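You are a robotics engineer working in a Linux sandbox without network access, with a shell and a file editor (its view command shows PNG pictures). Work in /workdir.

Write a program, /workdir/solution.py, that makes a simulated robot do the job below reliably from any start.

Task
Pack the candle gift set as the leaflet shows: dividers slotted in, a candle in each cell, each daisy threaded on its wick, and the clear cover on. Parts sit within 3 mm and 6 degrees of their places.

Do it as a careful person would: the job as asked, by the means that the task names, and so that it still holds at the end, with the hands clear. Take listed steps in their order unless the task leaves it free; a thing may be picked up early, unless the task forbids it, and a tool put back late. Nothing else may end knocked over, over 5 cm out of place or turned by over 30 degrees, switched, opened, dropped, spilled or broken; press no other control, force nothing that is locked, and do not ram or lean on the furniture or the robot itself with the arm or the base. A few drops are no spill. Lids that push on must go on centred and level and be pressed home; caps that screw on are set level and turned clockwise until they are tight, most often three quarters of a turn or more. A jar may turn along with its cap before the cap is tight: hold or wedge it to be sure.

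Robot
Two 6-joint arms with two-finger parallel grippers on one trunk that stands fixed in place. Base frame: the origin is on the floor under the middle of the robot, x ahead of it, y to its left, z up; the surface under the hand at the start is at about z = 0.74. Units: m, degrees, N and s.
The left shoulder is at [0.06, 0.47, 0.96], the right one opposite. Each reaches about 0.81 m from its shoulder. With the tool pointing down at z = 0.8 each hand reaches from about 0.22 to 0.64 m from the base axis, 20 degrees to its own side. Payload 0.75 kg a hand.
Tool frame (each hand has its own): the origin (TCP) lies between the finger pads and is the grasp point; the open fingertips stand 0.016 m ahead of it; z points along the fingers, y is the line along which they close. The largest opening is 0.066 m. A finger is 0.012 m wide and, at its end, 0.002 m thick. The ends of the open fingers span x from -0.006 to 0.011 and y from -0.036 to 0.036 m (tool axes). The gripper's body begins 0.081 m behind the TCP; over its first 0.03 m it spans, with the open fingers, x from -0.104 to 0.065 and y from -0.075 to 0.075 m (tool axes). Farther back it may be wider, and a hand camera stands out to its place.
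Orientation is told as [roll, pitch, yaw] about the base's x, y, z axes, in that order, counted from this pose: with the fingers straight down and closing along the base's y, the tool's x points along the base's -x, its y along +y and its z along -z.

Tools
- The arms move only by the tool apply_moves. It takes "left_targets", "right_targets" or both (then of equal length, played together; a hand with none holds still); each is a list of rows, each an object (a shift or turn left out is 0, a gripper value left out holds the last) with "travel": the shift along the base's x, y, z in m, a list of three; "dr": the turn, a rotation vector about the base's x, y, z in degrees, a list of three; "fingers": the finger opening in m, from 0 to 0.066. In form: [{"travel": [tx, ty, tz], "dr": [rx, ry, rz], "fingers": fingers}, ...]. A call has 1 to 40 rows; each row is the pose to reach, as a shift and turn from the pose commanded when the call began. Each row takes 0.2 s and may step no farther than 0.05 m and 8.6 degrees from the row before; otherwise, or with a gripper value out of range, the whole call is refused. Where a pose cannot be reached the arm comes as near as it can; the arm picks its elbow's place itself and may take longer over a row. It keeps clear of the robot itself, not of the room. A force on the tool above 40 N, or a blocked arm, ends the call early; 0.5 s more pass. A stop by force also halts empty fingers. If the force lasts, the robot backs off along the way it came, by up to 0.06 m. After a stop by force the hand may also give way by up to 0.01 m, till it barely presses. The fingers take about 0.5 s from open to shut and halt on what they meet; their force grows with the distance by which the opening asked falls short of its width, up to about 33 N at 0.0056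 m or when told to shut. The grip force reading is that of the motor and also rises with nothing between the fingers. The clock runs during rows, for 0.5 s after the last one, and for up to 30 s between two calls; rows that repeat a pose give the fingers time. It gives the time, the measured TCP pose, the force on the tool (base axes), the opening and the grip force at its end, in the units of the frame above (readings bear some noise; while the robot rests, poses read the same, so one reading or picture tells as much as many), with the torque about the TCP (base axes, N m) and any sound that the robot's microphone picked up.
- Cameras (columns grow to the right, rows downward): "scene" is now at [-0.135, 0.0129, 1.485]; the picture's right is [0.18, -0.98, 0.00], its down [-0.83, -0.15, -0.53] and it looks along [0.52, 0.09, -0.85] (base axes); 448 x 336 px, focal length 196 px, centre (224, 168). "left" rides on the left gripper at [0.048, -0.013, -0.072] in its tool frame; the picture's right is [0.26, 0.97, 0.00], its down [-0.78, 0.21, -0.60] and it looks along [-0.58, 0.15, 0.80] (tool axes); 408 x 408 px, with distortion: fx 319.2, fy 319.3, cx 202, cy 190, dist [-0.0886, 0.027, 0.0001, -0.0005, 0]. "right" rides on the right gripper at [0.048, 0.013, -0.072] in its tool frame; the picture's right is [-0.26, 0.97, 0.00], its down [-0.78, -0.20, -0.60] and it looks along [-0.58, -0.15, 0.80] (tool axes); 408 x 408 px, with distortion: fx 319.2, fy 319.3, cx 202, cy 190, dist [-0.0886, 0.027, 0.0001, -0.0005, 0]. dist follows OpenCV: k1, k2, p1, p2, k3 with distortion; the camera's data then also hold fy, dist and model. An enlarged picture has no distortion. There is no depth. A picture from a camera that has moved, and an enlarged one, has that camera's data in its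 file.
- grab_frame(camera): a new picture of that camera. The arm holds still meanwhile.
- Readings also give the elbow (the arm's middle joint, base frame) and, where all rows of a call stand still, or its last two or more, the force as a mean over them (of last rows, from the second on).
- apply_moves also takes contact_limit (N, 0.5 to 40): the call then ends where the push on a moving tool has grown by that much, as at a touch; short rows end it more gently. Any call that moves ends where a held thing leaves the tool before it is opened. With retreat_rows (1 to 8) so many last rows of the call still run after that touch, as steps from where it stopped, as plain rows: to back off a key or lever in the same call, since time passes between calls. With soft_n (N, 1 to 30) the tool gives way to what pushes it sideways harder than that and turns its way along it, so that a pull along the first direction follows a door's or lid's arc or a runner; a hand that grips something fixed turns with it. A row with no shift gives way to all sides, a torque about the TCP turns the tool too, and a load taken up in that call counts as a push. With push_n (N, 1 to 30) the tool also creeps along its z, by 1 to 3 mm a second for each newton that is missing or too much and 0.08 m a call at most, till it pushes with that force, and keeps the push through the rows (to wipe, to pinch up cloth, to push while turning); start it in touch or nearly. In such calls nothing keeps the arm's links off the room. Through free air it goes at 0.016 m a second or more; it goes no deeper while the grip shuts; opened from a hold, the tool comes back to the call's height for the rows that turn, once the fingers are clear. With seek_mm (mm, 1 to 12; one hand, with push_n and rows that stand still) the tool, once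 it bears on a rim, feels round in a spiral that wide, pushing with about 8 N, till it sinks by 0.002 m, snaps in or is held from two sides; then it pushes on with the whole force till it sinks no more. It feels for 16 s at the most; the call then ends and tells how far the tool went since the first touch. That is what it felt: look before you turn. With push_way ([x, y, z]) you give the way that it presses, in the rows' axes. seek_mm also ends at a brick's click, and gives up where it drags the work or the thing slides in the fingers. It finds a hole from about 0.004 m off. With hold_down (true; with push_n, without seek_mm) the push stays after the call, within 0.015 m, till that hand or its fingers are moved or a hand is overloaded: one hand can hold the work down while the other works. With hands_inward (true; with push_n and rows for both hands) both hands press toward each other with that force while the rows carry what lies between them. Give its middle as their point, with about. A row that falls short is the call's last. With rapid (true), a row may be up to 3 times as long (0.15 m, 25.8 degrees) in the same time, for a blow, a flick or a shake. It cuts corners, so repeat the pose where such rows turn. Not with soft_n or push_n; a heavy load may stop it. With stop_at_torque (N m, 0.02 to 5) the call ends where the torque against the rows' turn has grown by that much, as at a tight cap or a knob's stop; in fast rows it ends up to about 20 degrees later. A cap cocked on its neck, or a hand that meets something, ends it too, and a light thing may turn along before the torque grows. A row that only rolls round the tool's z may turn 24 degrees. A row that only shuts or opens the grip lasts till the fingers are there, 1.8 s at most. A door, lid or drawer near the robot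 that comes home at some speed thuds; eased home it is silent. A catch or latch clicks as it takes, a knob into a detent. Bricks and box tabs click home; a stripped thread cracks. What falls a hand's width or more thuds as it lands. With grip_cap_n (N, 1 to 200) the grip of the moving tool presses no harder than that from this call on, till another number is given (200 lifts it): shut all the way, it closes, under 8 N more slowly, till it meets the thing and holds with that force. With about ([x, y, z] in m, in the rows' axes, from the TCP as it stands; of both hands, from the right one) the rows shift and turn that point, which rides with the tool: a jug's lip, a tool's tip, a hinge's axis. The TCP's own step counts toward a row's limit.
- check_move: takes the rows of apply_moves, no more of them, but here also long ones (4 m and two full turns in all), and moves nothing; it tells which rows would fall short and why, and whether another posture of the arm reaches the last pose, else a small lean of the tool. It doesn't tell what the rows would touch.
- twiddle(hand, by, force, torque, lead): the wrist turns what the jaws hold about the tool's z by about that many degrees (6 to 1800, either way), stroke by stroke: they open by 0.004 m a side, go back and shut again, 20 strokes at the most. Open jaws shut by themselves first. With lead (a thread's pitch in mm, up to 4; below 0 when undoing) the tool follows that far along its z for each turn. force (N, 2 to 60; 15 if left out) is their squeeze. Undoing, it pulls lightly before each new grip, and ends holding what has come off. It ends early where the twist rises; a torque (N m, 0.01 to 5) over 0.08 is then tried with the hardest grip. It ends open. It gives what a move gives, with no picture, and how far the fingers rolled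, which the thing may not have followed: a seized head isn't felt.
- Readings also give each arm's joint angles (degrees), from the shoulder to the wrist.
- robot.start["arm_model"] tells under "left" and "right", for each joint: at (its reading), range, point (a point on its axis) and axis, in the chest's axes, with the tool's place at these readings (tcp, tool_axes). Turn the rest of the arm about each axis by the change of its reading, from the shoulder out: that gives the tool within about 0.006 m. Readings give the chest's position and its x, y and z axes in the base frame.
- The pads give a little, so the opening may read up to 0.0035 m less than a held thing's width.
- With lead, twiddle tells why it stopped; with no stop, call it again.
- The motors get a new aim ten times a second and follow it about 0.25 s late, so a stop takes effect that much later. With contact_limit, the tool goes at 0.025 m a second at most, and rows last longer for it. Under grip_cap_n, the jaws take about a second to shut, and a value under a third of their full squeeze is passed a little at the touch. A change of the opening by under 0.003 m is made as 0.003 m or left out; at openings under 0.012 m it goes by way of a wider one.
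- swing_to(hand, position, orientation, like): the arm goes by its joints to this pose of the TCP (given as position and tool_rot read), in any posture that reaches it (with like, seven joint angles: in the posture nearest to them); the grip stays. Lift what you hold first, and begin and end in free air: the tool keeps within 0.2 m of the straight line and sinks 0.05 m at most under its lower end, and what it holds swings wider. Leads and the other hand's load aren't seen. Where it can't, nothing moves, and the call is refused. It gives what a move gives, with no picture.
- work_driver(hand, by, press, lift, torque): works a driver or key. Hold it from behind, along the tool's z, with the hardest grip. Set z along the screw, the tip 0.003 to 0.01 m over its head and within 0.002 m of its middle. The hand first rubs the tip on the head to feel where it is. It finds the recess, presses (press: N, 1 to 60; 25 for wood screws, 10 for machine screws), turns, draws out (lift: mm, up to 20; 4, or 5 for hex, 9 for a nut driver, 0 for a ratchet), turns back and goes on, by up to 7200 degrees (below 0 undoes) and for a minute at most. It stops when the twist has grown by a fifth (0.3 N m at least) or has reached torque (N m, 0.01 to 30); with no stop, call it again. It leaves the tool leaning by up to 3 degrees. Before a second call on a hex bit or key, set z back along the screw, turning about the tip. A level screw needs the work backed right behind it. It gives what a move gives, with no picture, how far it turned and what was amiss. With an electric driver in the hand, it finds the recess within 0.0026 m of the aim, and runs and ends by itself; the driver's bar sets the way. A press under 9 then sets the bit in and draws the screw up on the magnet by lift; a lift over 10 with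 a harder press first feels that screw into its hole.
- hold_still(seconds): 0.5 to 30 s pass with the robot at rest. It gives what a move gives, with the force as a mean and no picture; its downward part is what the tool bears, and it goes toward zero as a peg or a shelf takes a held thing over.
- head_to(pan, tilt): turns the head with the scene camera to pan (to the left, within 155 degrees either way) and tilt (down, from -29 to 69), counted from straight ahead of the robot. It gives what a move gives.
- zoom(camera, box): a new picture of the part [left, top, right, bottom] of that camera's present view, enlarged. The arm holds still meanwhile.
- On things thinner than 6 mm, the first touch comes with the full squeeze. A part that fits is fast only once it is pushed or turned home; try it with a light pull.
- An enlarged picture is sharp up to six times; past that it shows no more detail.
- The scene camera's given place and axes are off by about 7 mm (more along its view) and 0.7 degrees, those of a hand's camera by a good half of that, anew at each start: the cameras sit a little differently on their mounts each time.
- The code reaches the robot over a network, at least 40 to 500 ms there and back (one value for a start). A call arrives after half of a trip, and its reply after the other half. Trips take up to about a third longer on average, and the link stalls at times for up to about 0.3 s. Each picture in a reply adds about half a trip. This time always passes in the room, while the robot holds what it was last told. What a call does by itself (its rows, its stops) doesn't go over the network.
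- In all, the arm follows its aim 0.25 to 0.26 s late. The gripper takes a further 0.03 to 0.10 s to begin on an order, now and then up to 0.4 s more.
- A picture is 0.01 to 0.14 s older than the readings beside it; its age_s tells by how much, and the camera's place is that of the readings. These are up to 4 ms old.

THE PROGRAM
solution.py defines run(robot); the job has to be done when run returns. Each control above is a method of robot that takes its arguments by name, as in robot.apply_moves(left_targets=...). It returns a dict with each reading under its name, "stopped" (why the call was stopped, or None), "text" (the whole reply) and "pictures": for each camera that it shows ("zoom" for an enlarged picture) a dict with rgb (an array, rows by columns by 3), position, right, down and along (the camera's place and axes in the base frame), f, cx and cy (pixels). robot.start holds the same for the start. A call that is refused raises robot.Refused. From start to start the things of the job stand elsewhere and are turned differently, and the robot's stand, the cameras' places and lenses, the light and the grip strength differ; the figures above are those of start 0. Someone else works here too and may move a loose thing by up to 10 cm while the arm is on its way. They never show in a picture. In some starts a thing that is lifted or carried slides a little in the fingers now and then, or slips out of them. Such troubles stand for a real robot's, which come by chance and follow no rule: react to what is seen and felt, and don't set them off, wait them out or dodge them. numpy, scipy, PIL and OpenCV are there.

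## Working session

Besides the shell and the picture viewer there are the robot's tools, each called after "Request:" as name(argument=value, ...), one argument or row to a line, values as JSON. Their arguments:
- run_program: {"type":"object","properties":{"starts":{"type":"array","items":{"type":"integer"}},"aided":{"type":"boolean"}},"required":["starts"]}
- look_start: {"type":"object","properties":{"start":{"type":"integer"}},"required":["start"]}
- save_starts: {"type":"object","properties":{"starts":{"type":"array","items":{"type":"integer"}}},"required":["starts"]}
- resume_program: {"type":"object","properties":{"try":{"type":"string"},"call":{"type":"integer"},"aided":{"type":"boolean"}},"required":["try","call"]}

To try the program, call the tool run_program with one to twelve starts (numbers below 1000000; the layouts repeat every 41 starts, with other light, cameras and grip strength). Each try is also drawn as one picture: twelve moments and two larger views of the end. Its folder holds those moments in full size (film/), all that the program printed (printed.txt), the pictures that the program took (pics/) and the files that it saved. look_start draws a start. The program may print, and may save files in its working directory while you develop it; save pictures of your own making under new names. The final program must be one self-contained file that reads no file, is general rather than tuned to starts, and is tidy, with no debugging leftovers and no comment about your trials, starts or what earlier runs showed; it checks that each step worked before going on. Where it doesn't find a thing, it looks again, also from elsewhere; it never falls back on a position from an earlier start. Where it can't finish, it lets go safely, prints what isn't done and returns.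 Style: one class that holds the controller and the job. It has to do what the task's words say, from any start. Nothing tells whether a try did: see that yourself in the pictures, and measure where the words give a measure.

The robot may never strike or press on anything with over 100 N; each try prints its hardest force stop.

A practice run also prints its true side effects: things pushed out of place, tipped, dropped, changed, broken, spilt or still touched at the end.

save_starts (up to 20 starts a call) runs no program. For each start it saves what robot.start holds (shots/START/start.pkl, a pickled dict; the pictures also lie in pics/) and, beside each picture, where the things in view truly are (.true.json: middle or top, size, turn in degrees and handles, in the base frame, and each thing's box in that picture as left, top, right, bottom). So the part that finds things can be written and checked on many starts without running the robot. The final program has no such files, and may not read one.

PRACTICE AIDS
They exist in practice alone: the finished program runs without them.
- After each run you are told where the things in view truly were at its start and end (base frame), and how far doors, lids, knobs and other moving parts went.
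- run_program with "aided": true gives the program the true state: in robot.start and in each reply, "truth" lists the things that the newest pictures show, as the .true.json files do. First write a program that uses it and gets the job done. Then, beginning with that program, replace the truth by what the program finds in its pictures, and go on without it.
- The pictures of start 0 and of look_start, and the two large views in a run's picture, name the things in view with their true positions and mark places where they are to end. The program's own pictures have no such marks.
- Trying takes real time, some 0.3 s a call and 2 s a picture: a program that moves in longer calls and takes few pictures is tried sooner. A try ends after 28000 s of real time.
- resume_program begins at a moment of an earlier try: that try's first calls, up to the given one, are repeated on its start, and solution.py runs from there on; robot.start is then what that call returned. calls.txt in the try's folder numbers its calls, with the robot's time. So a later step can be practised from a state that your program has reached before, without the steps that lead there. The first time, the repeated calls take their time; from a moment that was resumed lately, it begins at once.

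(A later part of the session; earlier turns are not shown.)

```bash
cd /workdir && cat tmp/ed.py; cat lg.py; cat score.py; for d in runs/040_start*; do echo $d $(grep -c watch $d/log.txt) $(grep watch $d/log.txt | awk '{printf "%s:%.2f ", $2, $3}'); done; grep -n "plan cover" -A28 runs/040_start0/log.txt | grep -v miss | cut -c1-150
```

```text
def edit(path,*pairs):
    p='/workdir/'+path;s=open(p).read()
    for a,b in zip(pairs[::2],pairs[1::2]):
        if isinstance(a,tuple):
            i=s.index(a[0]);j=s.index(a[1],i) if a[1] else len(s);s=s[:i]+b+s[j:]
        else:
            assert s.count(a)==1,(path,a,s.count(a));s=s.replace(a,b)
    open(p,'w').write(s)
import sys,re,glob
# lg.py RUN from_call [to_call] : the log without misses and survey tries
run=sorted(glob.glob(f'/workdir/runs/{sys.argv[1]}*'))[0];a=int(sys.argv[2]);b=int(sys.argv[3]) if len(sys.argv)>3 and sys.argv[3].isdigit() else 9999
brief='b' in sys.argv[3:];c=0;skip=False;lastscene=True
for l in open(run+'/log.txt'):
    m=re.match(r'--- c(\d+)',l)
    if m: c=int(m[1])
    if not a<=c<=b or (' miss ' in l and 'm' not in sys.argv[3:]): continue
    if l.startswith('  try'): skip=True;continue
    if skip and 'locate' in l: skip=False;continue
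    if brief and not re.search('---|plan|FAILED|STOP|LOST|confirm|inspect|Stopped|Error',l): continue
    l=re.sub(r'\s+',' ',l.strip()).replace('[ ','[').replace(' ]',']')
    if 'STOP' in l: l=l.split(';')[0]
    print(l[:330],end=' ' if brief and not re.search('FAILED|confirm',l) else '\n')
import sys,glob,pickle,re,numpy as np
for run in sorted(glob.glob('/workdir/runs/%s*'%sys.argv[1])):
    log=open(run+'/log.txt').read();o=[]
    try: T=pickle.load(open(run+'/final.pk','rb'))
    except Exception: T=[]
    ld=[t for t in T if t['name']=='long divider'];sd=[t for t in T if t['name']=='short divider']
    if len(sd)==3 and ld:
        c=np.mean([t['centre'] for t in sd+ld],0);P=np.array(sorted([t['centre'] for t in sd],key=lambda p:p[1]));a=np.arctan2(P[0,0]-P[2,0],P[2,1]-P[0,1])
        R=np.array([[np.cos(a),-np.sin(a)],[np.sin(a),np.cos(a)]])
        for kind,z in (('candle',.0175),('daisy',.0365)):
            e=[]
            for t in T:
                if kind in t['name']:
                    p=(np.array(t['centre'])-c)[:2]@R;q=np.array([np.sign(p[0])*.031,np.clip(np.round((p[1]-.031)/.062),-2,1)*.062+.031])
                    e.append('%.1f%s'%(1e3*np.linalg.norm(p-q),'!' if abs(t['centre'][2]-c[2]-z)>.002 or t['tilt']>3 else ''))
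            o.append(kind+' '+' '.join(e))
        o+=['cover %s %s t%s'%(((np.array(t['centre'])-c)*1e3).round(1),round((t['yaw']-np.degrees(a)+45)%90-45,1),t['tilt']) for t in T if 'cover' in t['name']]
        o.append('div z%s'%[int(t['centre'][2]*1e3+.5)-771 for t in ld+sd])
    print(run.split('/')[-1],re.findall(r'END t\d+',log),'STOP',log.count('STOP'),'LOST',log.count('LOST'),'FAILED',re.findall(r'FAILED (\w+)',log));print('    ',' | '.join(o))
runs/040_start0 2 056:0.63 226:0.25
runs/040_start11 4 049:0.69 215:0.69 220:0.68 224:0.64
runs/040_start12 5 253:0.19 254:0.69 257:0.37 259:0.64 263:0.68
runs/040_start13 5 045:0.67 204:0.58 207:0.26 209:0.59 213:0.61
runs/040_start14 0
runs/040_start16 5 050:0.65 230:0.65 232:0.44 238:0.44 245:0.68
runs/040_start17 2 066:0.62 075:0.63
runs/040_start18 7 045:0.68 206:0.39 209:0.41 210:0.22 211:0.61 212:0.67 216:0.69
runs/040_start2 11 182:0.19 183:0.60 185:0.36 186:0.62 188:0.35 189:0.64 191:0.34 192:0.64 193:0.47 194:0.58 198:0.57
runs/040_start4 6 251:0.70 253:0.55 254:0.20 255:0.60 256:0.70 260:0.69
runs/040_start6 11 031:0.70 037:0.50 043:0.51 068:0.49 226:0.20 227:0.24 229:0.38 230:0.25 232:0.64 235:0.54 236:0.58
runs/040_start9 22 032:0.70 044:0.68 050:0.70 054:0.67 057:0.68 059:0.69 063:0.69 070:0.68 072:0.66 076:0.68 080:0.65 083:0.68 085:0.67 089:0.66 251:0.50 252:0.49 255:0.22 257:0.39 258:0.18 260:0.55 263:0.50 264:0.59
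554:  plan cover ribbon left direct [-91. 395.  -1.] 4
555-  v220 locate 0.71 150 [ 0.69 -0.41  0.74] [ 0.33 -0.86 -0.29]
556-  c582 t1160 left at grasp [-1.46  0.38  0.85] [0.01 0.02 0.13] lean 21 open 49.9 0.1 [1.1, -0.2, 2.3]
557-  c583 t1162 left gripped [-1.18  0.47  0.44] [ 0.14 -0.02  0.06] lean 21 open 21.5 33.0 [0.8, -0.4, 5.0]
558-  c584 t1164 left lifted [-1.36  0.59 -1.21] [ 0.01  0.13 -0.04] lean 21 open 21.5 33.2 [0.7, -0.3, -6.1]
559-  c585 t1170 left hover [-1.67  1.23 -6.71] [ 0.63  0.62 -0.09] lean 22 open 21.5 33.4 [8.3, -6.1, -2.1]
560-  v221 tray 0.73 102 [-0.12 -0.5  -0.58] [ 0.06 -0.04  0.11]
561-  v221 held 0.45 270 [-0.26 -2.01 -6.6 ] [-0.61  0.02  0.22]
565-  c591 t1182 left gate [ 1.2  -1.02 -1.67] [ 0.43  0.43 -0.01] lean 21 open 21.5 33.3 [0.6, -1.4, -0.1]
566-  watch 226 0.250936329588015
567-  v224 held 0.60 257 [ 0.64  0.73 -0.64] [ 0.66 -0.25  0.16]
568-  lined [ 0.6  0.2 -2.6  1.1  0.2  0.1]
569-  c595 t1189 left sunk [ 1.95 -0.4   1.47] [-0. -0. -0.] lean 21 open 21.5 33.2 [0.4, 0.1, 2.8]
570-  v229 held 0.52 304 [-0.19 -1.07  0.44] [-0.85  0.12 -0.12]
571-  seated [ 1.2 -1.7  1.  -0.1  0.   0. ]
572-  v230 tray 0.67 84 [-0.15 -0.67 -0.62] [ 0.05 -0.11  0.09]
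573-  v230 locate 0.65 430 [ 1.57 -1.49 -0.12] [-0.19 -0.17 -0.17]
574-  confirm 2.2 [ 1.6 -1.5 -0.1 -0.2 -0.2 -0.2]
575-END t1208
```

```bash
cd /workdir && for d in runs/039_start* runs/040_start*; do echo "$d $(awk '/plan cover/{f=1} f' $d/log.txt | grep -E 'hover|gate|sunk| tray |watch|confirm' | awk '{ if ($0 ~ /hover/) printf " |H "; else if ($0 ~ /gate/) printf " |G "; else if ($0 ~ /sunk/) printf " |S "; else if ($0 ~ /watch/) printf "w%.2f ", $3; else if ($0 ~ /confirm/) printf "C%s ", $2; else printf "t%s ", $3 }')"; done; cat dev/reset.py; ls runs/040_start9 | head -30
```

```text
runs/039_start1  |H t0.62 w0.19 w0.58  |H t0.65 w0.22 w0.70  |G w0.49  |S w0.65 t0.70 w0.68 C2.2 
runs/039_start10  |H t0.46 w0.32  |G w0.41  |S t0.51 C0.4 
runs/039_start15  |H t0.69 w0.48 w0.69  |G w0.15 w0.63  |S w0.63 t0.66 w0.65 C1.3 
runs/039_start19  |H t0.81 w0.40 w0.59  |G w0.61  |G w0.21  |S w0.61 t0.68 w0.57 C0.7 
runs/039_start3  |H t0.67 w0.28  |G  |S t0.74 C0.8 
runs/039_start5  |H t0.65 w0.50  |H t0.68 w0.52 w0.63  |G  |G w0.39 w0.67  |S t0.74 C2.4 
runs/039_start7  |H t0.77 w0.39  |H t0.77 w0.39 w0.15  |G w0.41 w0.27  |S w0.70 t0.70 C1.9 
runs/039_start8  |H t0.64 w0.49  |G w0.22  |S w0.48 w0.68 t0.65 w0.48 w0.69 C0.8 
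runs/040_start0  |H t0.73  |G w0.25  |S t0.67 C2.2 
runs/040_start11  |H t0.19  |G w0.69  |G  |S w0.68 t0.56 w0.64 C0.6 
runs/040_start12  |H t0.66 w0.19 w0.69  |G w0.37  |S w0.64 t0.69 w0.68 C1.4 
runs/040_start13  |H t0.65 w0.58  |G w0.26  |S w0.59 t0.66 w0.61 C2.1 
runs/040_start14 
runs/040_start16  |H t0.42 w0.65  |G w0.44  |G  |G w0.44  |S t0.47 w0.68 C1.4 
runs/040_start17 
runs/040_start18  |H t0.53 w0.39  |G w0.41 w0.22  |S w0.61 w0.67 t0.62 w0.69 C0.7 
runs/040_start2  |H t0.67 w0.19 w0.60  |G w0.36 w0.62  |G w0.35 w0.64  |G w0.34 w0.64  |S w0.47 w0.58 t0.67 w0.57 C1.1 
runs/040_start4  |H t0.68 w0.70  |G w0.55 w0.20  |S w0.60 w0.70 t0.69 w0.69 C1.5 
runs/040_start6  |H t0.57 w0.20 w0.24  |G w0.38 w0.25  |S w0.64 t0.64 w0.54 w0.58 C0.7 
runs/040_start9  |H t0.70 w0.50 w0.49  |G w0.22  |G w0.39 w0.18  |S w0.55 t0.60 w0.50 w0.59 Cinf t0.84 t0.84 t0.81 t0.80 t0.82 t0.83 t0.81 t0.83 t0.81 t0.83 
RESET=1
calls.txt
f001_v001_board.jpg
f002_v020_tray.jpg
f003_v022_locate.jpg
f004_v022_locate.jpg
f005_v023_locate.jpg
f006_v022_locate.jpg
f007_v028_locate.jpg
f008_v022_locate.jpg
f009_v026_locate.jpg
f010_v022_locate.jpg
f011_v023_locate.jpg
f012_v022_locate.jpg
f013_v025_locate.jpg
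f014_v021_locate.jpg
f015_v028_locate.jpg
f016_v028_locate.jpg
f017_v028_locate.jpg
f018_v023_locate.jpg
f019_v023_locate.jpg
f020_v023_locate.jpg
f021_v022_locate.jpg
f022_v023_locate.jpg
f023_v026_locate.jpg
f024_v025_locate.jpg
f025_v029_locate.jpg
f026_v030_tray.jpg
f027_v030_held.jpg
f028_v031_held.jpg
f029_v032_held.jpg
```

```bash
cd /workdir && python3 score.py 039; python3 score.py 040; cat an24.py | head -60; cat runs/040_start0/printed.txt | head -40
```

```text
039_start1 ['END t889'] STOP 0 LOST 0 FAILED ['candle', 'candle', 'candle', 'candle', 'candle']
     candle 1.4 1.4 1.0 1.0 0.0 1.0 1.0 | daisy 1.4 2.2 1.0 1.4 0.0 | div z[0, 0, 0, 0]
039_start10 ['END t854'] STOP 0 LOST 0 FAILED []
     candle 1.4 1.0 0.0 0.0 0.0 1.4 1.0 | daisy 1.4 1.0 0.0 1.4 0.0 | div z[0, 0, 0, 0]
039_start15 ['END t893'] STOP 0 LOST 0 FAILED ['candle']
     candle 1.7 0.6 1.3 0.6 1.7 0.6 1.5 | daisy 0.6 1.7 1.7 1.7 0.9 | div z[0, 0, 0, 0]
039_start19 ['END t914'] STOP 0 LOST 0 FAILED ['candle', 'candle', 'candle']
     candle 0.3 1.3 1.2 0.3 1.6 2.0 1.7 | daisy 1.0 1.2 2.1 1.7 2.0 | div z[0, 0, 0, 0]
039_start3 ['END t909'] STOP 0 LOST 0 FAILED []
     candle 1.0 1.4 1.4 1.4 0.0 0.0 1.0 | daisy 1.0 1.0 1.4 1.0 1.0 | div z[0, 0, 0, 0]
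039_start5 ['END t804'] STOP 0 LOST 0 FAILED []
     candle 1.2 0.2 1.0 1.3 1.6 1.0 1.0 | daisy 2.4 1.2 1.6 1.0 1.0 | div z[0, 0, 0, 0]
039_start7 ['END t1169'] STOP 0 LOST 0 FAILED ['candle', 'candle', 'candle', 'candle', 'candle']
     candle 1.0 1.4 1.4 1.4 1.0 1.0 0.0 | daisy 1.4 2.0 1.4 1.0 1.0 | div z[0, 0, 0, 0]
039_start8 ['END t1043'] STOP 0 LOST 0 FAILED ['candle']
     candle 2.2 1.0 1.4 1.0 0.0 1.4 1.0 | daisy 0.0 0.0 0.0 0.0 1.0 | div z[0, 0, 0, 0]
040_start0 ['END t1208'] STOP 2 LOST 2 FAILED ['candle', 'candle']
     candle 2.0 0.9 0.9 1.0 1.5 1.0 1.0 | daisy 0.9 0.9 2.3 1.3 2.0 | div z[0, 0, 0, 0]
040_start11 ['END t961'] STOP 0 LOST 0 FAILED ['candle', 'candle']
     candle 1.0 1.0 1.0 1.0 1.0 1.4 2.0 | daisy 1.0 1.0 1.4 2.0 2.0 | div z[0, 0, 0, 0]
040_start12 ['END t900'] STOP 0 LOST 0 FAILED ['candle', 'candle', 'candle', 'candle', 'candle', 'candle']
     candle 2.2 1.4 1.0 1.4 1.4 1.0 2.2 | daisy 1.0 1.0 1.4 1.0 2.2 | div z[0, 0, 0, 0]
040_start13 ['END t942'] STOP 0 LOST 1 FAILED ['candle', 'candle']
     candle 1.0 0.9 0.6 0.6 1.0 1.3 1.0 | daisy 1.3 0.9 2.0 0.9 0.2 | div z[0, 0, 0, 0]
040_start14 ['END t791'] STOP 1 LOST 1 FAILED ['candle', 'candle', 'candle', 'daisy', 'daisy', 'daisy', 'daisy', 'daisy', 'daisy']
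     candle 1.0 1.0 1.0 1.0 1.0 1.0 1.4 | daisy 1.0 1.0 1.4 1.0 0.0 | div z[0, 0, 0, 0]
040_start16 ['END t959'] STOP 0 LOST 0 FAILED ['candle', 'candle', 'daisy']
     candle 1.0 1.2 2.3 0.3 1.0 0.3 1.3 | daisy 1.7 1.0 2.5 1.2 1.6 | div z[0, 0, 0, 0]
040_start17 ['END t1222'] STOP 1 LOST 1 FAILED ['candle', 'candle', 'candle', 'daisy', 'daisy', 'candle', 'candle', 'candle', 'candle', 'candle']
     candle 0.4 0.8 5.0 0.8 1.8 1.5 0.4 | daisy 5.0 0.8 1.1 2.4 1.5 | div z[0, 0, 0, 0]
040_start18 ['END t852'] STOP 0 LOST 0 FAILED ['candle', 'candle']
     candle 0.0 2.0 1.4 0.0 1.4 0.0 0.0 | daisy 1.0 0.0 2.2 2.0 1.0 | div z[0, 0, 0, 0]
040_start2 ['END t729'] STOP 0 LOST 0 FAILED ['candle']
     candle 1.4 1.0 1.0 2.0 2.0 1.0 1.4 | daisy 1.0 2.2 1.0 1.0 2.2 | div z[0, 0, 0, 0]
040_start4 ['END t946'] STOP 0 LOST 0 FAILED ['candle', 'candle', 'candle']
     candle 0.6 1.6 0.6 0.2 3.7 1.3 2.0 | daisy 1.5 0.9 0.2 1.3 1.7 | div z[0, 0, 0, 0]
040_start6 ['END t879'] STOP 0 LOST 0 FAILED ['candle']
     candle 2.2 1.0 1.4 1.4 1.4 1.0 1.0 | daisy 0.0 1.4 1.4 2.0 1.4 | div z[0, 0, 0, 0]
040_start9 ['END t974'] STOP 0 LOST 0 FAILED ['candle', 'candle', 'candle', 'candle', 'candle', 'cover', 'candle', 'candle', 'candle', 'candle', 'candle', 'candle', 'candle', 'candle', 'candle']
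     candle 2.2 1.4 2.2 1.0 1.4 0.0 1.0 | daisy 1.4 1.0 1.4 0.0 1.0 | div z[0, 0, 0, 0]
exec(open('load.py').read())
import re
D=pickle.load(open('tmp/conf.pk','rb'))
R=[];N=[]
for d in D:
    if d['opening']<.055: continue
    n=d['f'].split('/')[-1][:4];L=open(d['run']+'/log.txt').read()
    blk=[b for b in L.split('--- ') if n+' tray' in b][0].split(n+' tray')[0]
    if 'sunk' not in blk or 'plan candle' not in blk: continue
    num=lambda s:np.array(s.split(),float)
    sunk=num(re.findall(r'sunk \[(.*?)\]',blk)[-1]);lean=float(re.findall(r'sunk .*lean (\d+)',blk)[-1])
    held=[h for h in re.findall(r'(heldw?) (\S+) \d+ \[(.*?)\] \[(.*?)\]',blk) if float(h[1])>.4]
    v=pickle.load(open(d['f'],'rb'));y=unit(v['tool'][:2,1]);o=np.array([y[1],-y[0]]);B=np.array([o,y])
    if not held: continue
    dp=sum(num(h[2]) for h in held);dr=sum(num(h[3]) for h in held)
    p=d['true'][:2];q=np.array([np.sign(p[0])*.031,np.clip(np.round((p[1]-.031)/.062),-2,1)*.062+.031]);true=(p-q)*1e3
    lean*=np.sign(v['tool'][:2,2]@o);t0=float(re.findall(r'plan .*\] (\d+)',blk)[0])
    R.append((*B@(true-sunk[:2]),*B@dp[:2],dp[2],*B@dr[:2],lean,t0,any(h[0]=='heldw' for h in held),d['colour']=='lilac',float(held[-1][1])));N.append(d['run'][5:]+' '+n)
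R=np.array(R);print(len(R),'err(2) dp(3) dr(2) lean t0 wide lilac share')
m=(R[:,8]<10)&(R[:,9]==0)
print(m.sum(),R[m].mean(0),'\n',R[m].std(0));print(np.corrcoef(R[m][:,:8].T)[:2])
for k in (0,1):
  X=np.c_[R[m][:,[2,3,4,5,6]],np.ones(m.sum())];c=np.linalg.lstsq(X,R[m][:,k],rcond=None)[0];print(c,(R[m][:,k]-X@c).std())
for i in np.argsort(-norm(R[:,:2],axis=1))[:16]: print(N[i],R[i])
print('others');
for i in np.flatnonzero(~m): print(N[i],R[i])
The gift set is packed.
t1208 cpu 159 tries [0, 0, 0, 0, 0, 0, 0, 2, 0, 0, 0, 0, 0, 0, 0, 0, 0, 0, 0]
```

```bash
cd /workdir && cat an25.py; python3 an25.py | tail -40; for d in runs/0[34]*_start*; do grep -B4 "LOST" $d/log.txt 2>/dev/null | grep -v miss | cut -c1-170 | sed "s|^|$(basename $d) |"; done | tail -50
```

```text
import re,glob,numpy as np
np.set_printoptions(precision=1,suppress=True,linewidth=200)
num=lambda s:np.array(s.split(),float)
S={}
for run in sorted(glob.glob('runs/03[289]_*')+glob.glob('runs/040_*')):
    for blk in open(run+'/log.txt').read().split('--- ')[1:]:
        k=re.findall(r'plan (\w+)',blk)
        if not k: continue
        H=re.findall(r'(v\d+) (heldw?) (\S+) \d+ \[(.*?)\] \[(.*?)\]',blk)
        op=[float(x) for x in re.findall(r'(?:gripped|lifted|hover|gate|sunk) .*open (\S+)',blk)]
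        for i,h in enumerate(H):
            dp,dr=num(h[3]),num(h[4]);S.setdefault((k[0],i>0),[]).append(np.r_[dp,dr[:2],float(h[2])])
            if np.linalg.norm(dp)>3.3 or np.linalg.norm(dr[:2])>3: print(run[5:],k[0],i,h[0],h[1],h[2],dp,dr,op[:4],re.findall(r'plan .*\] (\d+)',blk),re.findall('confirm (\S+)',blk))
for k,v in sorted(S.items()): print(k,len(v),np.mean(v,0).round(2).tolist(),np.std(v,0).round(2).tolist())
040_start16 daisy 0 v203 heldw 0.76 [ 4.7 -2.5 -0.7] [-0.3 -1.5 -0. ] [26.3, 26.3, 26.3, 26.3] ['0'] ['1.5']
040_start17 short 2 v103 held 0.70 [ 0.4 -0.2  5.2] [-0.  -0.5 -0.1] [1.4, 1.4, 1.4, 1.4] ['0'] ['0.4']
040_start17 candle 0 v133 held 0.65 [1.7 0.9 2.1] [ 2.3 -2.9 -3. ] [41.2, 40.0, 40.0, 40.0] ['0'] ['1.5']
040_start17 candle 0 v137 held 0.66 [2.6 2.3 0.6] [ 0.1 -0.6 -0.5] [41.2, 41.2, 41.2, 41.2] ['0'] ['0.7']
040_start17 candle 0 v187 held 0.82 [ 0.9 -0.9  4.9] [-0.6 -0.7 -2.4] [39.1, 38.0, 37.7, 37.7] ['0'] ['1.1']
040_start18 short 0 v070 held 0.74 [ 1.9 -0.  -3.3] [-0.2 -4.6 -0. ] [1.2, 1.2, 1.2, 1.2] ['0'] ['0.3']
040_start18 candle 0 v132 held 0.69 [0.3 0.4 4.5] [ 0.3 -0.1 -2.9] [40.2, 40.2, 38.6, 38.6] ['1'] ['1.4']
040_start18 daisy 0 v171 heldw 0.72 [ 2.2 -1.7 -1.8] [ 3.6  3.9 -0. ] [26.1, 26.1, 26.1, 26.1] ['0'] ['1.3']
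040_start18 daisy 0 v184 heldw 0.85 [ 3.8 -1.7 -0.7] [-0.6 -0.3 -0.1] [25.7, 25.7, 25.7, 25.7] ['0'] ['1.7']
040_start4 long 2 v046 heldw 0.55 [-0.7 -1.1 10.2] [-0.7  0.9 -0.2] [1.3, 1.3, 1.3, 1.3] ['0'] ['0.5']
040_start4 long 3 v047 held 0.80 [  0.4   0.7 -10.3] [-0.2 -0.2  0.1] [1.3, 1.3, 1.3, 1.3] ['0'] ['0.5']
040_start4 long 5 v055 held 0.65 [ 0.3 -0.5  8.7] [-0.1  0.1 -0. ] [1.3, 1.3, 1.3, 1.3] ['0'] ['0.5']
040_start4 long 6 v057 held 0.77 [-0.1 -0.7 -9.1] [-2.2 -0.2  0. ] [1.3, 1.3, 1.3, 1.3] ['0'] ['0.5']
040_start4 candle 4 v171 heldw 0.59 [-3.5  8.3 -1.3] [8.4 3.7 1.8] [40.9, 40.9, 40.9, 40.9] ['0'] []
040_start4 cover 1 v252 held 0.33 [0.8 2.9 4.2] [-0.4 -0.2 -0.5] [21.6, 21.6, 21.6, 21.6] ['0'] ['1.5']
040_start6 long 0 v030 heldw 0.49 [ 0.8  3.7 -4.7] [-2.8  0.6 -2.5] [1.2, 1.2, 1.2, 1.2] ['0'] ['0.5']
040_start6 long 1 v033 heldw 0.74 [-0.8 -3.3  4.8] [ 2.7 -0.1  2.4] [1.2, 1.2, 1.2, 1.2] ['0'] ['0.5']
040_start6 long 2 v036 heldw 0.47 [ 1.   2.6 -2. ] [ 0.  -1.3  0.2] [1.2, 1.2, 1.2, 1.2] ['0'] ['0.5']
040_start6 long 4 v042 held 0.47 [ 0.5  2.6 -2.4] [-0.6 -0.1 -0.1] [1.2, 1.2, 1.2, 1.2] ['0'] ['0.5']
040_start6 long 5 v045 held 0.83 [-0.9 -2.7  2.2] [0.5 0.5 0.1] [1.2, 1.2, 1.2, 1.2] ['0'] ['0.5']
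040_start6 long 7 v053 held 0.75 [ 0.1 -0.9  5.3] [-0.5  0.4 -0.2] [1.2, 1.2, 1.2, 1.2] ['0'] ['0.5']
040_start6 long 8 v055 held 0.79 [ -0.6  -1.9 -10.4] [-5.8  0.2  0.6] [1.2, 1.2, 1.2, 1.2] ['0'] ['0.5']
040_start6 long 10 v063 held 0.76 [ 0.3 -0.6  9. ] [-0.2  0.3  0.1] [1.2, 1.2, 1.2, 1.2] ['0'] ['0.5']
040_start6 long 11 v064 held 0.82 [-0.3  0.1 -9.3] [-0.3  0.  -0.2] [1.2, 1.2, 1.2, 1.2] ['0'] ['0.5']
040_start6 candle 1 v137 held 0.51 [ 0.3 -0.1  4. ] [ 0.9  0.6 -0.4] [41.4, 41.4, 41.4, 40.2] ['0'] ['1.8']
040_start6 daisy 0 v212 held 0.84 [-1.2 -0.4 -4. ] [-0.1  0.4  0. ] [26.1, 26.1, 26.1, 26.1] ['37'] ['0.7']
040_start6 cover 0 v225 held 0.61 [ 0.6  0.7 -6.1] [ 0.3 -0.3  0.1] [21.6, 21.6, 21.6, 21.6] ['0'] ['0.7']
040_start9 long 2 v038 held 0.67 [-0.1  1.7  2.3] [3.5 0.  0.2] [1.4, 1.4, 1.4, 1.4] ['0'] ['0.5']
040_start9 cover 0 v250 held 0.55 [-0.5  7.8  3.1] [ 0.4  0.4 -0.3] [21.6, 21.6, 21.6, 21.6] ['1'] ['inf']
040_start9 cover 1 v253 held 0.65 [ 0.5 -6.  -3.3] [ 0.8 -0.2  0.2] [21.6, 21.6, 21.6, 21.6] ['1'] ['inf']
('candle', False) 299 [0.53, -0.09, 0.19, -0.03, -0.03, 0.65] [0.77, 0.96, 0.9, 0.73, 0.77, 0.11]
('candle', True) 314 [0.11, 0.01, -0.03, 0.04, -0.01, 0.65] [0.46, 0.69, 0.36, 0.69, 0.4, 0.11]
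('cover', False) 19 [-0.37, 0.2, -0.93, -0.01, 0.15, 0.52] [0.58, 1.92, 2.57, 0.46, 0.25, 0.1]
('cover', True) 49 [0.09, 0.0, -0.06, -0.06, -0.05, 0.57] [0.51, 2.35, 1.15, 0.97, 0.21, 0.09]
('daisy', False) 143 [0.65, -0.27, -0.22, 0.35, 0.4, 0.88] [0.85, 0.6, 0.81, 0.96, 1.12, 0.11]
('daisy', True) 155 [0.16, -0.04, -0.18, 0.09, 0.03, 0.87] [0.31, 0.17, 0.38, 0.38, 0.53, 0.12]
('long', False) 24 [0.01, -0.31, -0.63, -0.25, 0.14, 0.8] [0.24, 1.11, 1.24, 0.86, 0.11, 0.07]
('long', True) 87 [-0.03, -0.08, 0.19, -0.05, 0.05, 0.73] [0.3, 0.92, 3.58, 1.08, 0.21, 0.08]
('short', False) 72 [0.5, -0.13, -0.37, -0.15, -0.03, 0.68] [0.85, 0.15, 0.93, 0.08, 1.02, 0.08]
('short', True) 152 [0.04, -0.04, 0.42, -0.03, -0.04, 0.76] [0.29, 0.11, 0.97, 0.07, 0.34, 0.09]
032_start17   c279 t499 left at grasp [-1.09  1.44 -2.28] [0.53 0.45 0.1 ] lean 28 open 59.7 0.1 [-2.8, 5.5, 2.5]
032_start17   c280 t500 left gripped [-0.64 -0.76 -1.73] [ 0.03  0.13 -0.  ] lean 28 open 41.2 29.8 [-1.6, 1.8, 2.0]
032_start17    STOP call 281 stopped in row 4 (left hand): the held thing left the tool; the commanded pose is now the measured one | [('left_opening', 0.0014), ('left_grip_force', 3
032_start17   c281 t502 left lifted [-0.72 -0.62 -3.86] [0.21 0.21 0.04] lean 28 open 1.4 30.0 [0.6, 0.3, 0.8]
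032_start17   c281 t502 left LOST [0. 0. 0.] [ 0. -0. -0.] lean 28 open 1.4 30.0 [0.6, 0.3, 0.8]
032_start19   c154 t242 right at grasp [-0.17 -0.62 -0.08] [-0.32  0.45  0.04] lean 28 open 60.0 0.0 [-5.8, -2.8, 2.1]
032_start19   c155 t243 right gripped [ 1.96 -0.15  0.59] [ 0.07 -0.14 -0.08] lean 28 open 41.5 32.7 [-1.9, -1.8, 1.4]
032_start19   c156 t245 right lifted [ 1.41 -1.17 -3.22] [-0.12 -0.02 -0.15] lean 28 open 41.5 32.6 [0.0, 0.7, -4.4]
032_start19    STOP call 157 stopped in row 12 (right hand): the held thing left the tool; the commanded pose is now the measured one | [('left_opening', 0.066), ('left_grip_force', 
032_start19   c157 t248 right LOST [0. 0. 0.] [0. 0. 0.] lean 28 open 0.0 23.0 [4.7, 4.3, 0.3]
038_start6   c473 t702 left at grasp [-0.49  0.55  0.1 ] [0.25 0.28 0.08] lean 0 open 50.1 0.0 [1.4, 0.6, 2.9]
038_start6   c474 t703 left gripped [-0.6   0.56 -0.32] [0.3  0.19 0.08] lean 0 open 21.6 32.9 [3.1, 1.4, 4.5]
038_start6   c475 t705 left lifted [-0.54  0.63 -2.43] [ 0.37  0.25 -0.07] lean 0 open 21.6 32.7 [0.3, 0.6, -7.3]
038_start6    STOP call 476 stopped in row 5 (left hand): the held thing left the tool; the commanded pose is now the measured one | [('left_opening', 0.0), ('left_grip_force', 19.5
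038_start6   c477 t708 left LOST [0. 0. 0.] [-0.  0. -0.] lean 1 open 0.0 19.8 [-2.6, -1.2, -1.1]
040_start0   c252 t504 left at grasp [ 0.02  0.52 -0.19] [ 0.26  0.21 -0.01] lean 22 open 59.7 0.0 [-3.2, 6.1, 2.1]
040_start0   c253 t506 left gripped [ 0.55 -0.66 -0.06] [-0.09  0.02 -0.  ] lean 22 open 41.5 32.9 [-1.5, 4.1, 2.4]
040_start0   c254 t507 left lifted [ 0.23 -0.48 -3.17] [ 0.03  0.01 -0.06] lean 22 open 41.2 33.1 [0.5, -2.3, -4.9]
040_start0    STOP call 255 stopped in row 10 (left hand): the held thing left the tool; the commanded pose is now the measured one | [('left_opening', 0.0), ('left_grip_force', 23.
040_start0   c256 t512 left LOST [0. 0. 0.] [0. 0. 0.] lean 22 open 0.0 23.3 [3.1, -3.2, 0.2]
040_start0 --
040_start0   c393 t800 left at grasp [ 0.66 -2.01  1.27] [ 0.27 -0.09 -0.07] lean 34 open 60.0 0.1 [-3.5, 1.8, 1.2]
040_start0   c394 t801 left gripped [ 1.77 -0.19  0.98] [ 0.19 -0.29  0.41] lean 34 open 41.2 33.4 [-1.8, -0.3, 4.3]
040_start0    STOP call 395 stopped in row 4 (left hand): the held thing left the tool; the commanded pose is now the measured one | [('left_opening', 0.0), ('left_grip_force', 23.0
040_start0   c396 t805 left lifted [ 3.95 -1.24  2.99] [ 0.04 -0.9   0.76] lean 34 open 0.0 22.5 [-1.4, 0.1, -1.1]
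040_start0   c396 t805 left LOST [0. 0. 0.] [ 0.  0. -0.] lean 34 open 0.0 22.5 [-1.4, 0.1, -1.1]
040_start13   plan candle ivory left direct [-203. -249.   -0.] 0
040_start13   v116 locate 0.87 172 [-0.31 -0.2   0.87] [-0.02 -0.05 -0.16]
040_start13   c233 t420 left at grasp [-0.23  0.44 -1.57] [ 0.57  0.19 -0.15] lean 28 open 60.1 0.0 [-2.9, 7.2, 3.0]
040_start13   c234 t421 left gripped [ 0.27  0.15 -1.47] [ 0.52  0.06 -0.11] lean 28 open 0.0 25.8 [-3.4, 5.9, 1.7]
040_start13   c234 t421 left LOST [0. 0. 0.] [0. 0. 0.] lean 28 open 0.0 25.8 [-3.4, 5.9, 1.7]
040_start14   c355 t532 left at grasp [ 0.52  0.23 -1.43] [ 0.18  0.2  -0.09] lean 45 open 59.7 0.0 [-5.3, 9.2, 2.0]
040_start14   c356 t533 left gripped [ 1.63  0.24 -1.23] [ 0.1  -0.08 -0.18] lean 45 open 40.8 23.2 [-3.6, 5.3, 1.4]
040_start14   c357 t534 left lifted [ 1.72  1.6  -8.67] [ 0.82  0.05 -0.09] lean 45 open 40.8 23.3 [0.6, -1.2, -4.8]
040_start14    STOP call 358 stopped in row 6 (left hand): the held thing left the tool; the commanded pose is now the measured one | [('left_opening', 0.0), ('left_grip_force', 17.7
040_start14   c359 t537 left LOST [0. 0. 0.] [-0.  0. -0.] lean 43 open 0.0 17.8 [1.0, -1.6, -1.5]
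040_start17   c353 t624 right at grasp [0.62 1.09 0.89] [ 0.19 -0.12  0.45] lean 35 open 59.7 0.0 [-3.8, -1.5, 3.7]
040_start17   c354 t626 right gripped [2.3  1.61 1.08] [-0.08 -0.14 -0.17] lean 35 open 41.8 29.9 [-3.0, -1.4, 0.6]
040_start17    STOP call 355 stopped in row 4 (right hand): the held thing left the tool; the commanded pose is now the measured one | [('left_opening', 0.0661), ('left_grip_force', 
040_start17   c356 t630 right lifted [2.99 1.96 0.38] [-0.12  0.17 -0.22] lean 35 open 0.0 24.0 [-1.1, -0.8, 0.8]
040_start17   c356 t630 right LOST [0. 0. 0.] [ 0.  0. -0.] lean 35 open 0.0 24.0 [-1.1, -0.8, 0.8]/workdir/an25.py:13: SyntaxWarning: invalid escape sequence '\S'
  if np.linalg.norm(dp)>3.3 or np.linalg.norm(dr[:2])>3: print(run[5:],k[0],i,h[0],h[1],h[2],dp,dr,op[:4],re.findall(r'plan .*\] (\d+)',blk),re.findall('confirm (\S+)',blk))
```

```bash
cd /workdir && cat an33.py; cat an30.py | head -40; cat load.py
```

```text
exec(open('an31.py').read().split("if __name__")[0])
def cm(colour,lim,wick,foot):
    packed=False
    wax, outer, inner = lobed(0.01866, 0.00133, WAX, 0), *(lobed(r, 0.00187, 0.0492, 0.00587) for r in (0.02084, 0.01896))
    heights = np.linspace(0.002, 0.046, 23)[:, None]
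    def model(view, place):
        eye = carry(inv(place), view.pose[:3, 3])
        way, side = unit(eye - WAX * UP), unit(np.cross(UP, eye))
        near, above = OUT @ way, way[2] > 0.15
        shadow = inner[0] + (inner[0] - eye) * (inner[0][:, 2:] - WAX) / max(eye[2] - 0.056, 0.001)
        gap = ((shadow - wax[0]) * OUT).sum(1)
        lying, stem = way[2]<wick, np.linspace(WAX + 0.002, WICK - 0.002, 8)[:, None] * UP
        tint, rim = np.array(TINTS[colour]) * (not lying), DARKER * above
        parts = [(*wax, -OUT, tint, above & (gap > 0.0012 * (not packed))), (*inner, -OUT, -DARKER if lying else tint, above & (gap < 0))]
        if not packed:
            parts += [(*outer, -OUT, rim, (way[2] > -0.15) | (near > -0.1)), (*inner, OUT, rim, above & (gap > 0))]
        shown = way[2] > -0.3 if lying else above & ((stem[:, 2] - WAX) * norm(way[:2]) < 0.018 * way[2])
        parts += [(stem + 0.00123 * k * side, UP, k * side, tint, shown) for k in (1, -1)]
        parts += [(circle(0.00123, WAX, RING), ALONG, OUT, tint, above & (near > 0) & (RING % 30 < 5))]
        if way[2] < lim:
            profile = [heights * UP + np.interp(heights, *GLASS) * k * side for k in (1, -1)]
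            parts += [(edge, unit(np.gradient(edge, axis=0)), -k * side, DARKER * (heights < 0.006)*foot, True) for edge, k in zip(profile, (1, -1))]
            parts += [(circle(0.0123, 0, RING), ALONG, UP, DARKER*foot, (near * way[2] > 0) & (RING % 10 < 5)),
                      (*wax, UP, tint, (near > 0.3) & (RING % 10 < 5))]
        return facing(view, place, parts)
    return model
print([(round(d['lean']),unit(carry(inv(d['seq'][0]['found']),d['seq'][0]['cam'][:3,3])-WAX*UP)[2].round(2)) for d in sorted(D,key=lambda d:d['lean'])[::14]])
for a in ((0,0,0),(.45,0,0),(.45,.45,0),(.45,.45,1),(0,.45,0),(.65,0,0),(.65,.45,0)):
    rep(ev(lambda c:cm(c,*a),((.0012,.5),)),str(a))
exec(open('an29.py').read().split("if __name__")[0])
P0=np.array([2.02,9,5.11,8.33,6.7,12.5,0.3]);S=np.array([.05,.2,.1,.2,.3,.5,.5])
def res(P,**k):
    R=ev(P,**k);return np.r_[R[:,[0,3]].ravel(),.6*R[:,[2,5]].ravel(),-(R[:,-3]-1)*4,(P-P0)/S]
for k in (dict(steep=.84,grazing=0,wide=.6),dict(steep=.84,grazing=.7,wide=.6),dict(steep=.84,grazing=.7,wide=.45)):
    P=P0.copy()
    for it in range(2):
        r=res(P,**k);J=np.stack([(res(P+S*e*.6,**k)-res(P-S*e*.6,**k))/1.2 for e in np.eye(7)],1);P=P-S*np.linalg.lstsq(J,r,rcond=None)[0]
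    print(k,P.round(2).tolist());rep(ev(P,**k))
import glob,pickle,sys,time,json
exec(''.join(open(f).read() for f in sorted(glob.glob('/workdir/src/*.py'))))
np.set_printoptions(precision=2,suppress=True,linewidth=220)
MM=np.array([1e3,1e3,1e3,1,1,1])
def draw(v,model,T,sc=1,flip=True):
    im=cv2.resize(v.rgb,None,fx=sc,fy=sc,interpolation=cv2.INTER_CUBIC)
    im=(im*(0.6+0.4*cv2.resize(v.free,None,fx=sc,fy=sc)[...,None])).astype(np.uint8)
    if model is not None:
      p,px,n,ch=usable_edges(v,model,T)
      if len(p):
        off=edge_offsets(v,px,n,ch,max(2,0.0004/pixel_size(v,T[:3,3])))
        for a,o in zip(px,off):
            a=(a+.5)*sc-.5;cv2.circle(im,(int(a[0]*16),int(a[1]*16)),12,(0,255,0) if abs(o)<max(.7,.00024/pixel_size(v,T[:3,3])) else (255,0,0),-1,cv2.LINE_AA,4)
    return np.ascontiguousarray((im[::-1,::-1] if flip and v.pose[2,1]>0 else im)[...,::-1])
def sheet(ims,cols,f='/workdir/tmp/a.png',labels=None):
    h=max(i.shape[0] for i in ims);w=max(i.shape[1] for i in ims);M=np.zeros((h*((len(ims)+cols-1)//cols),w*min(cols,len(ims)),3),np.uint8)
    for k,i in enumerate(ims):
        y,x=k//cols*h,k%cols*w;M[y:y+i.shape[0],x:x+i.shape[1]]=i
        if labels: cv2.putText(M,str(labels[k]),(x+2,y+12),0,.42,(0,255,255),1,cv2.LINE_AA)
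    cv2.imwrite(f,M)
def loadview(f):
    d=pickle.load(open(f,'rb'));v=make_view(d['picture'],d['pose']);v.free=d['free'].astype(np.float32);v.info=d;return v
```

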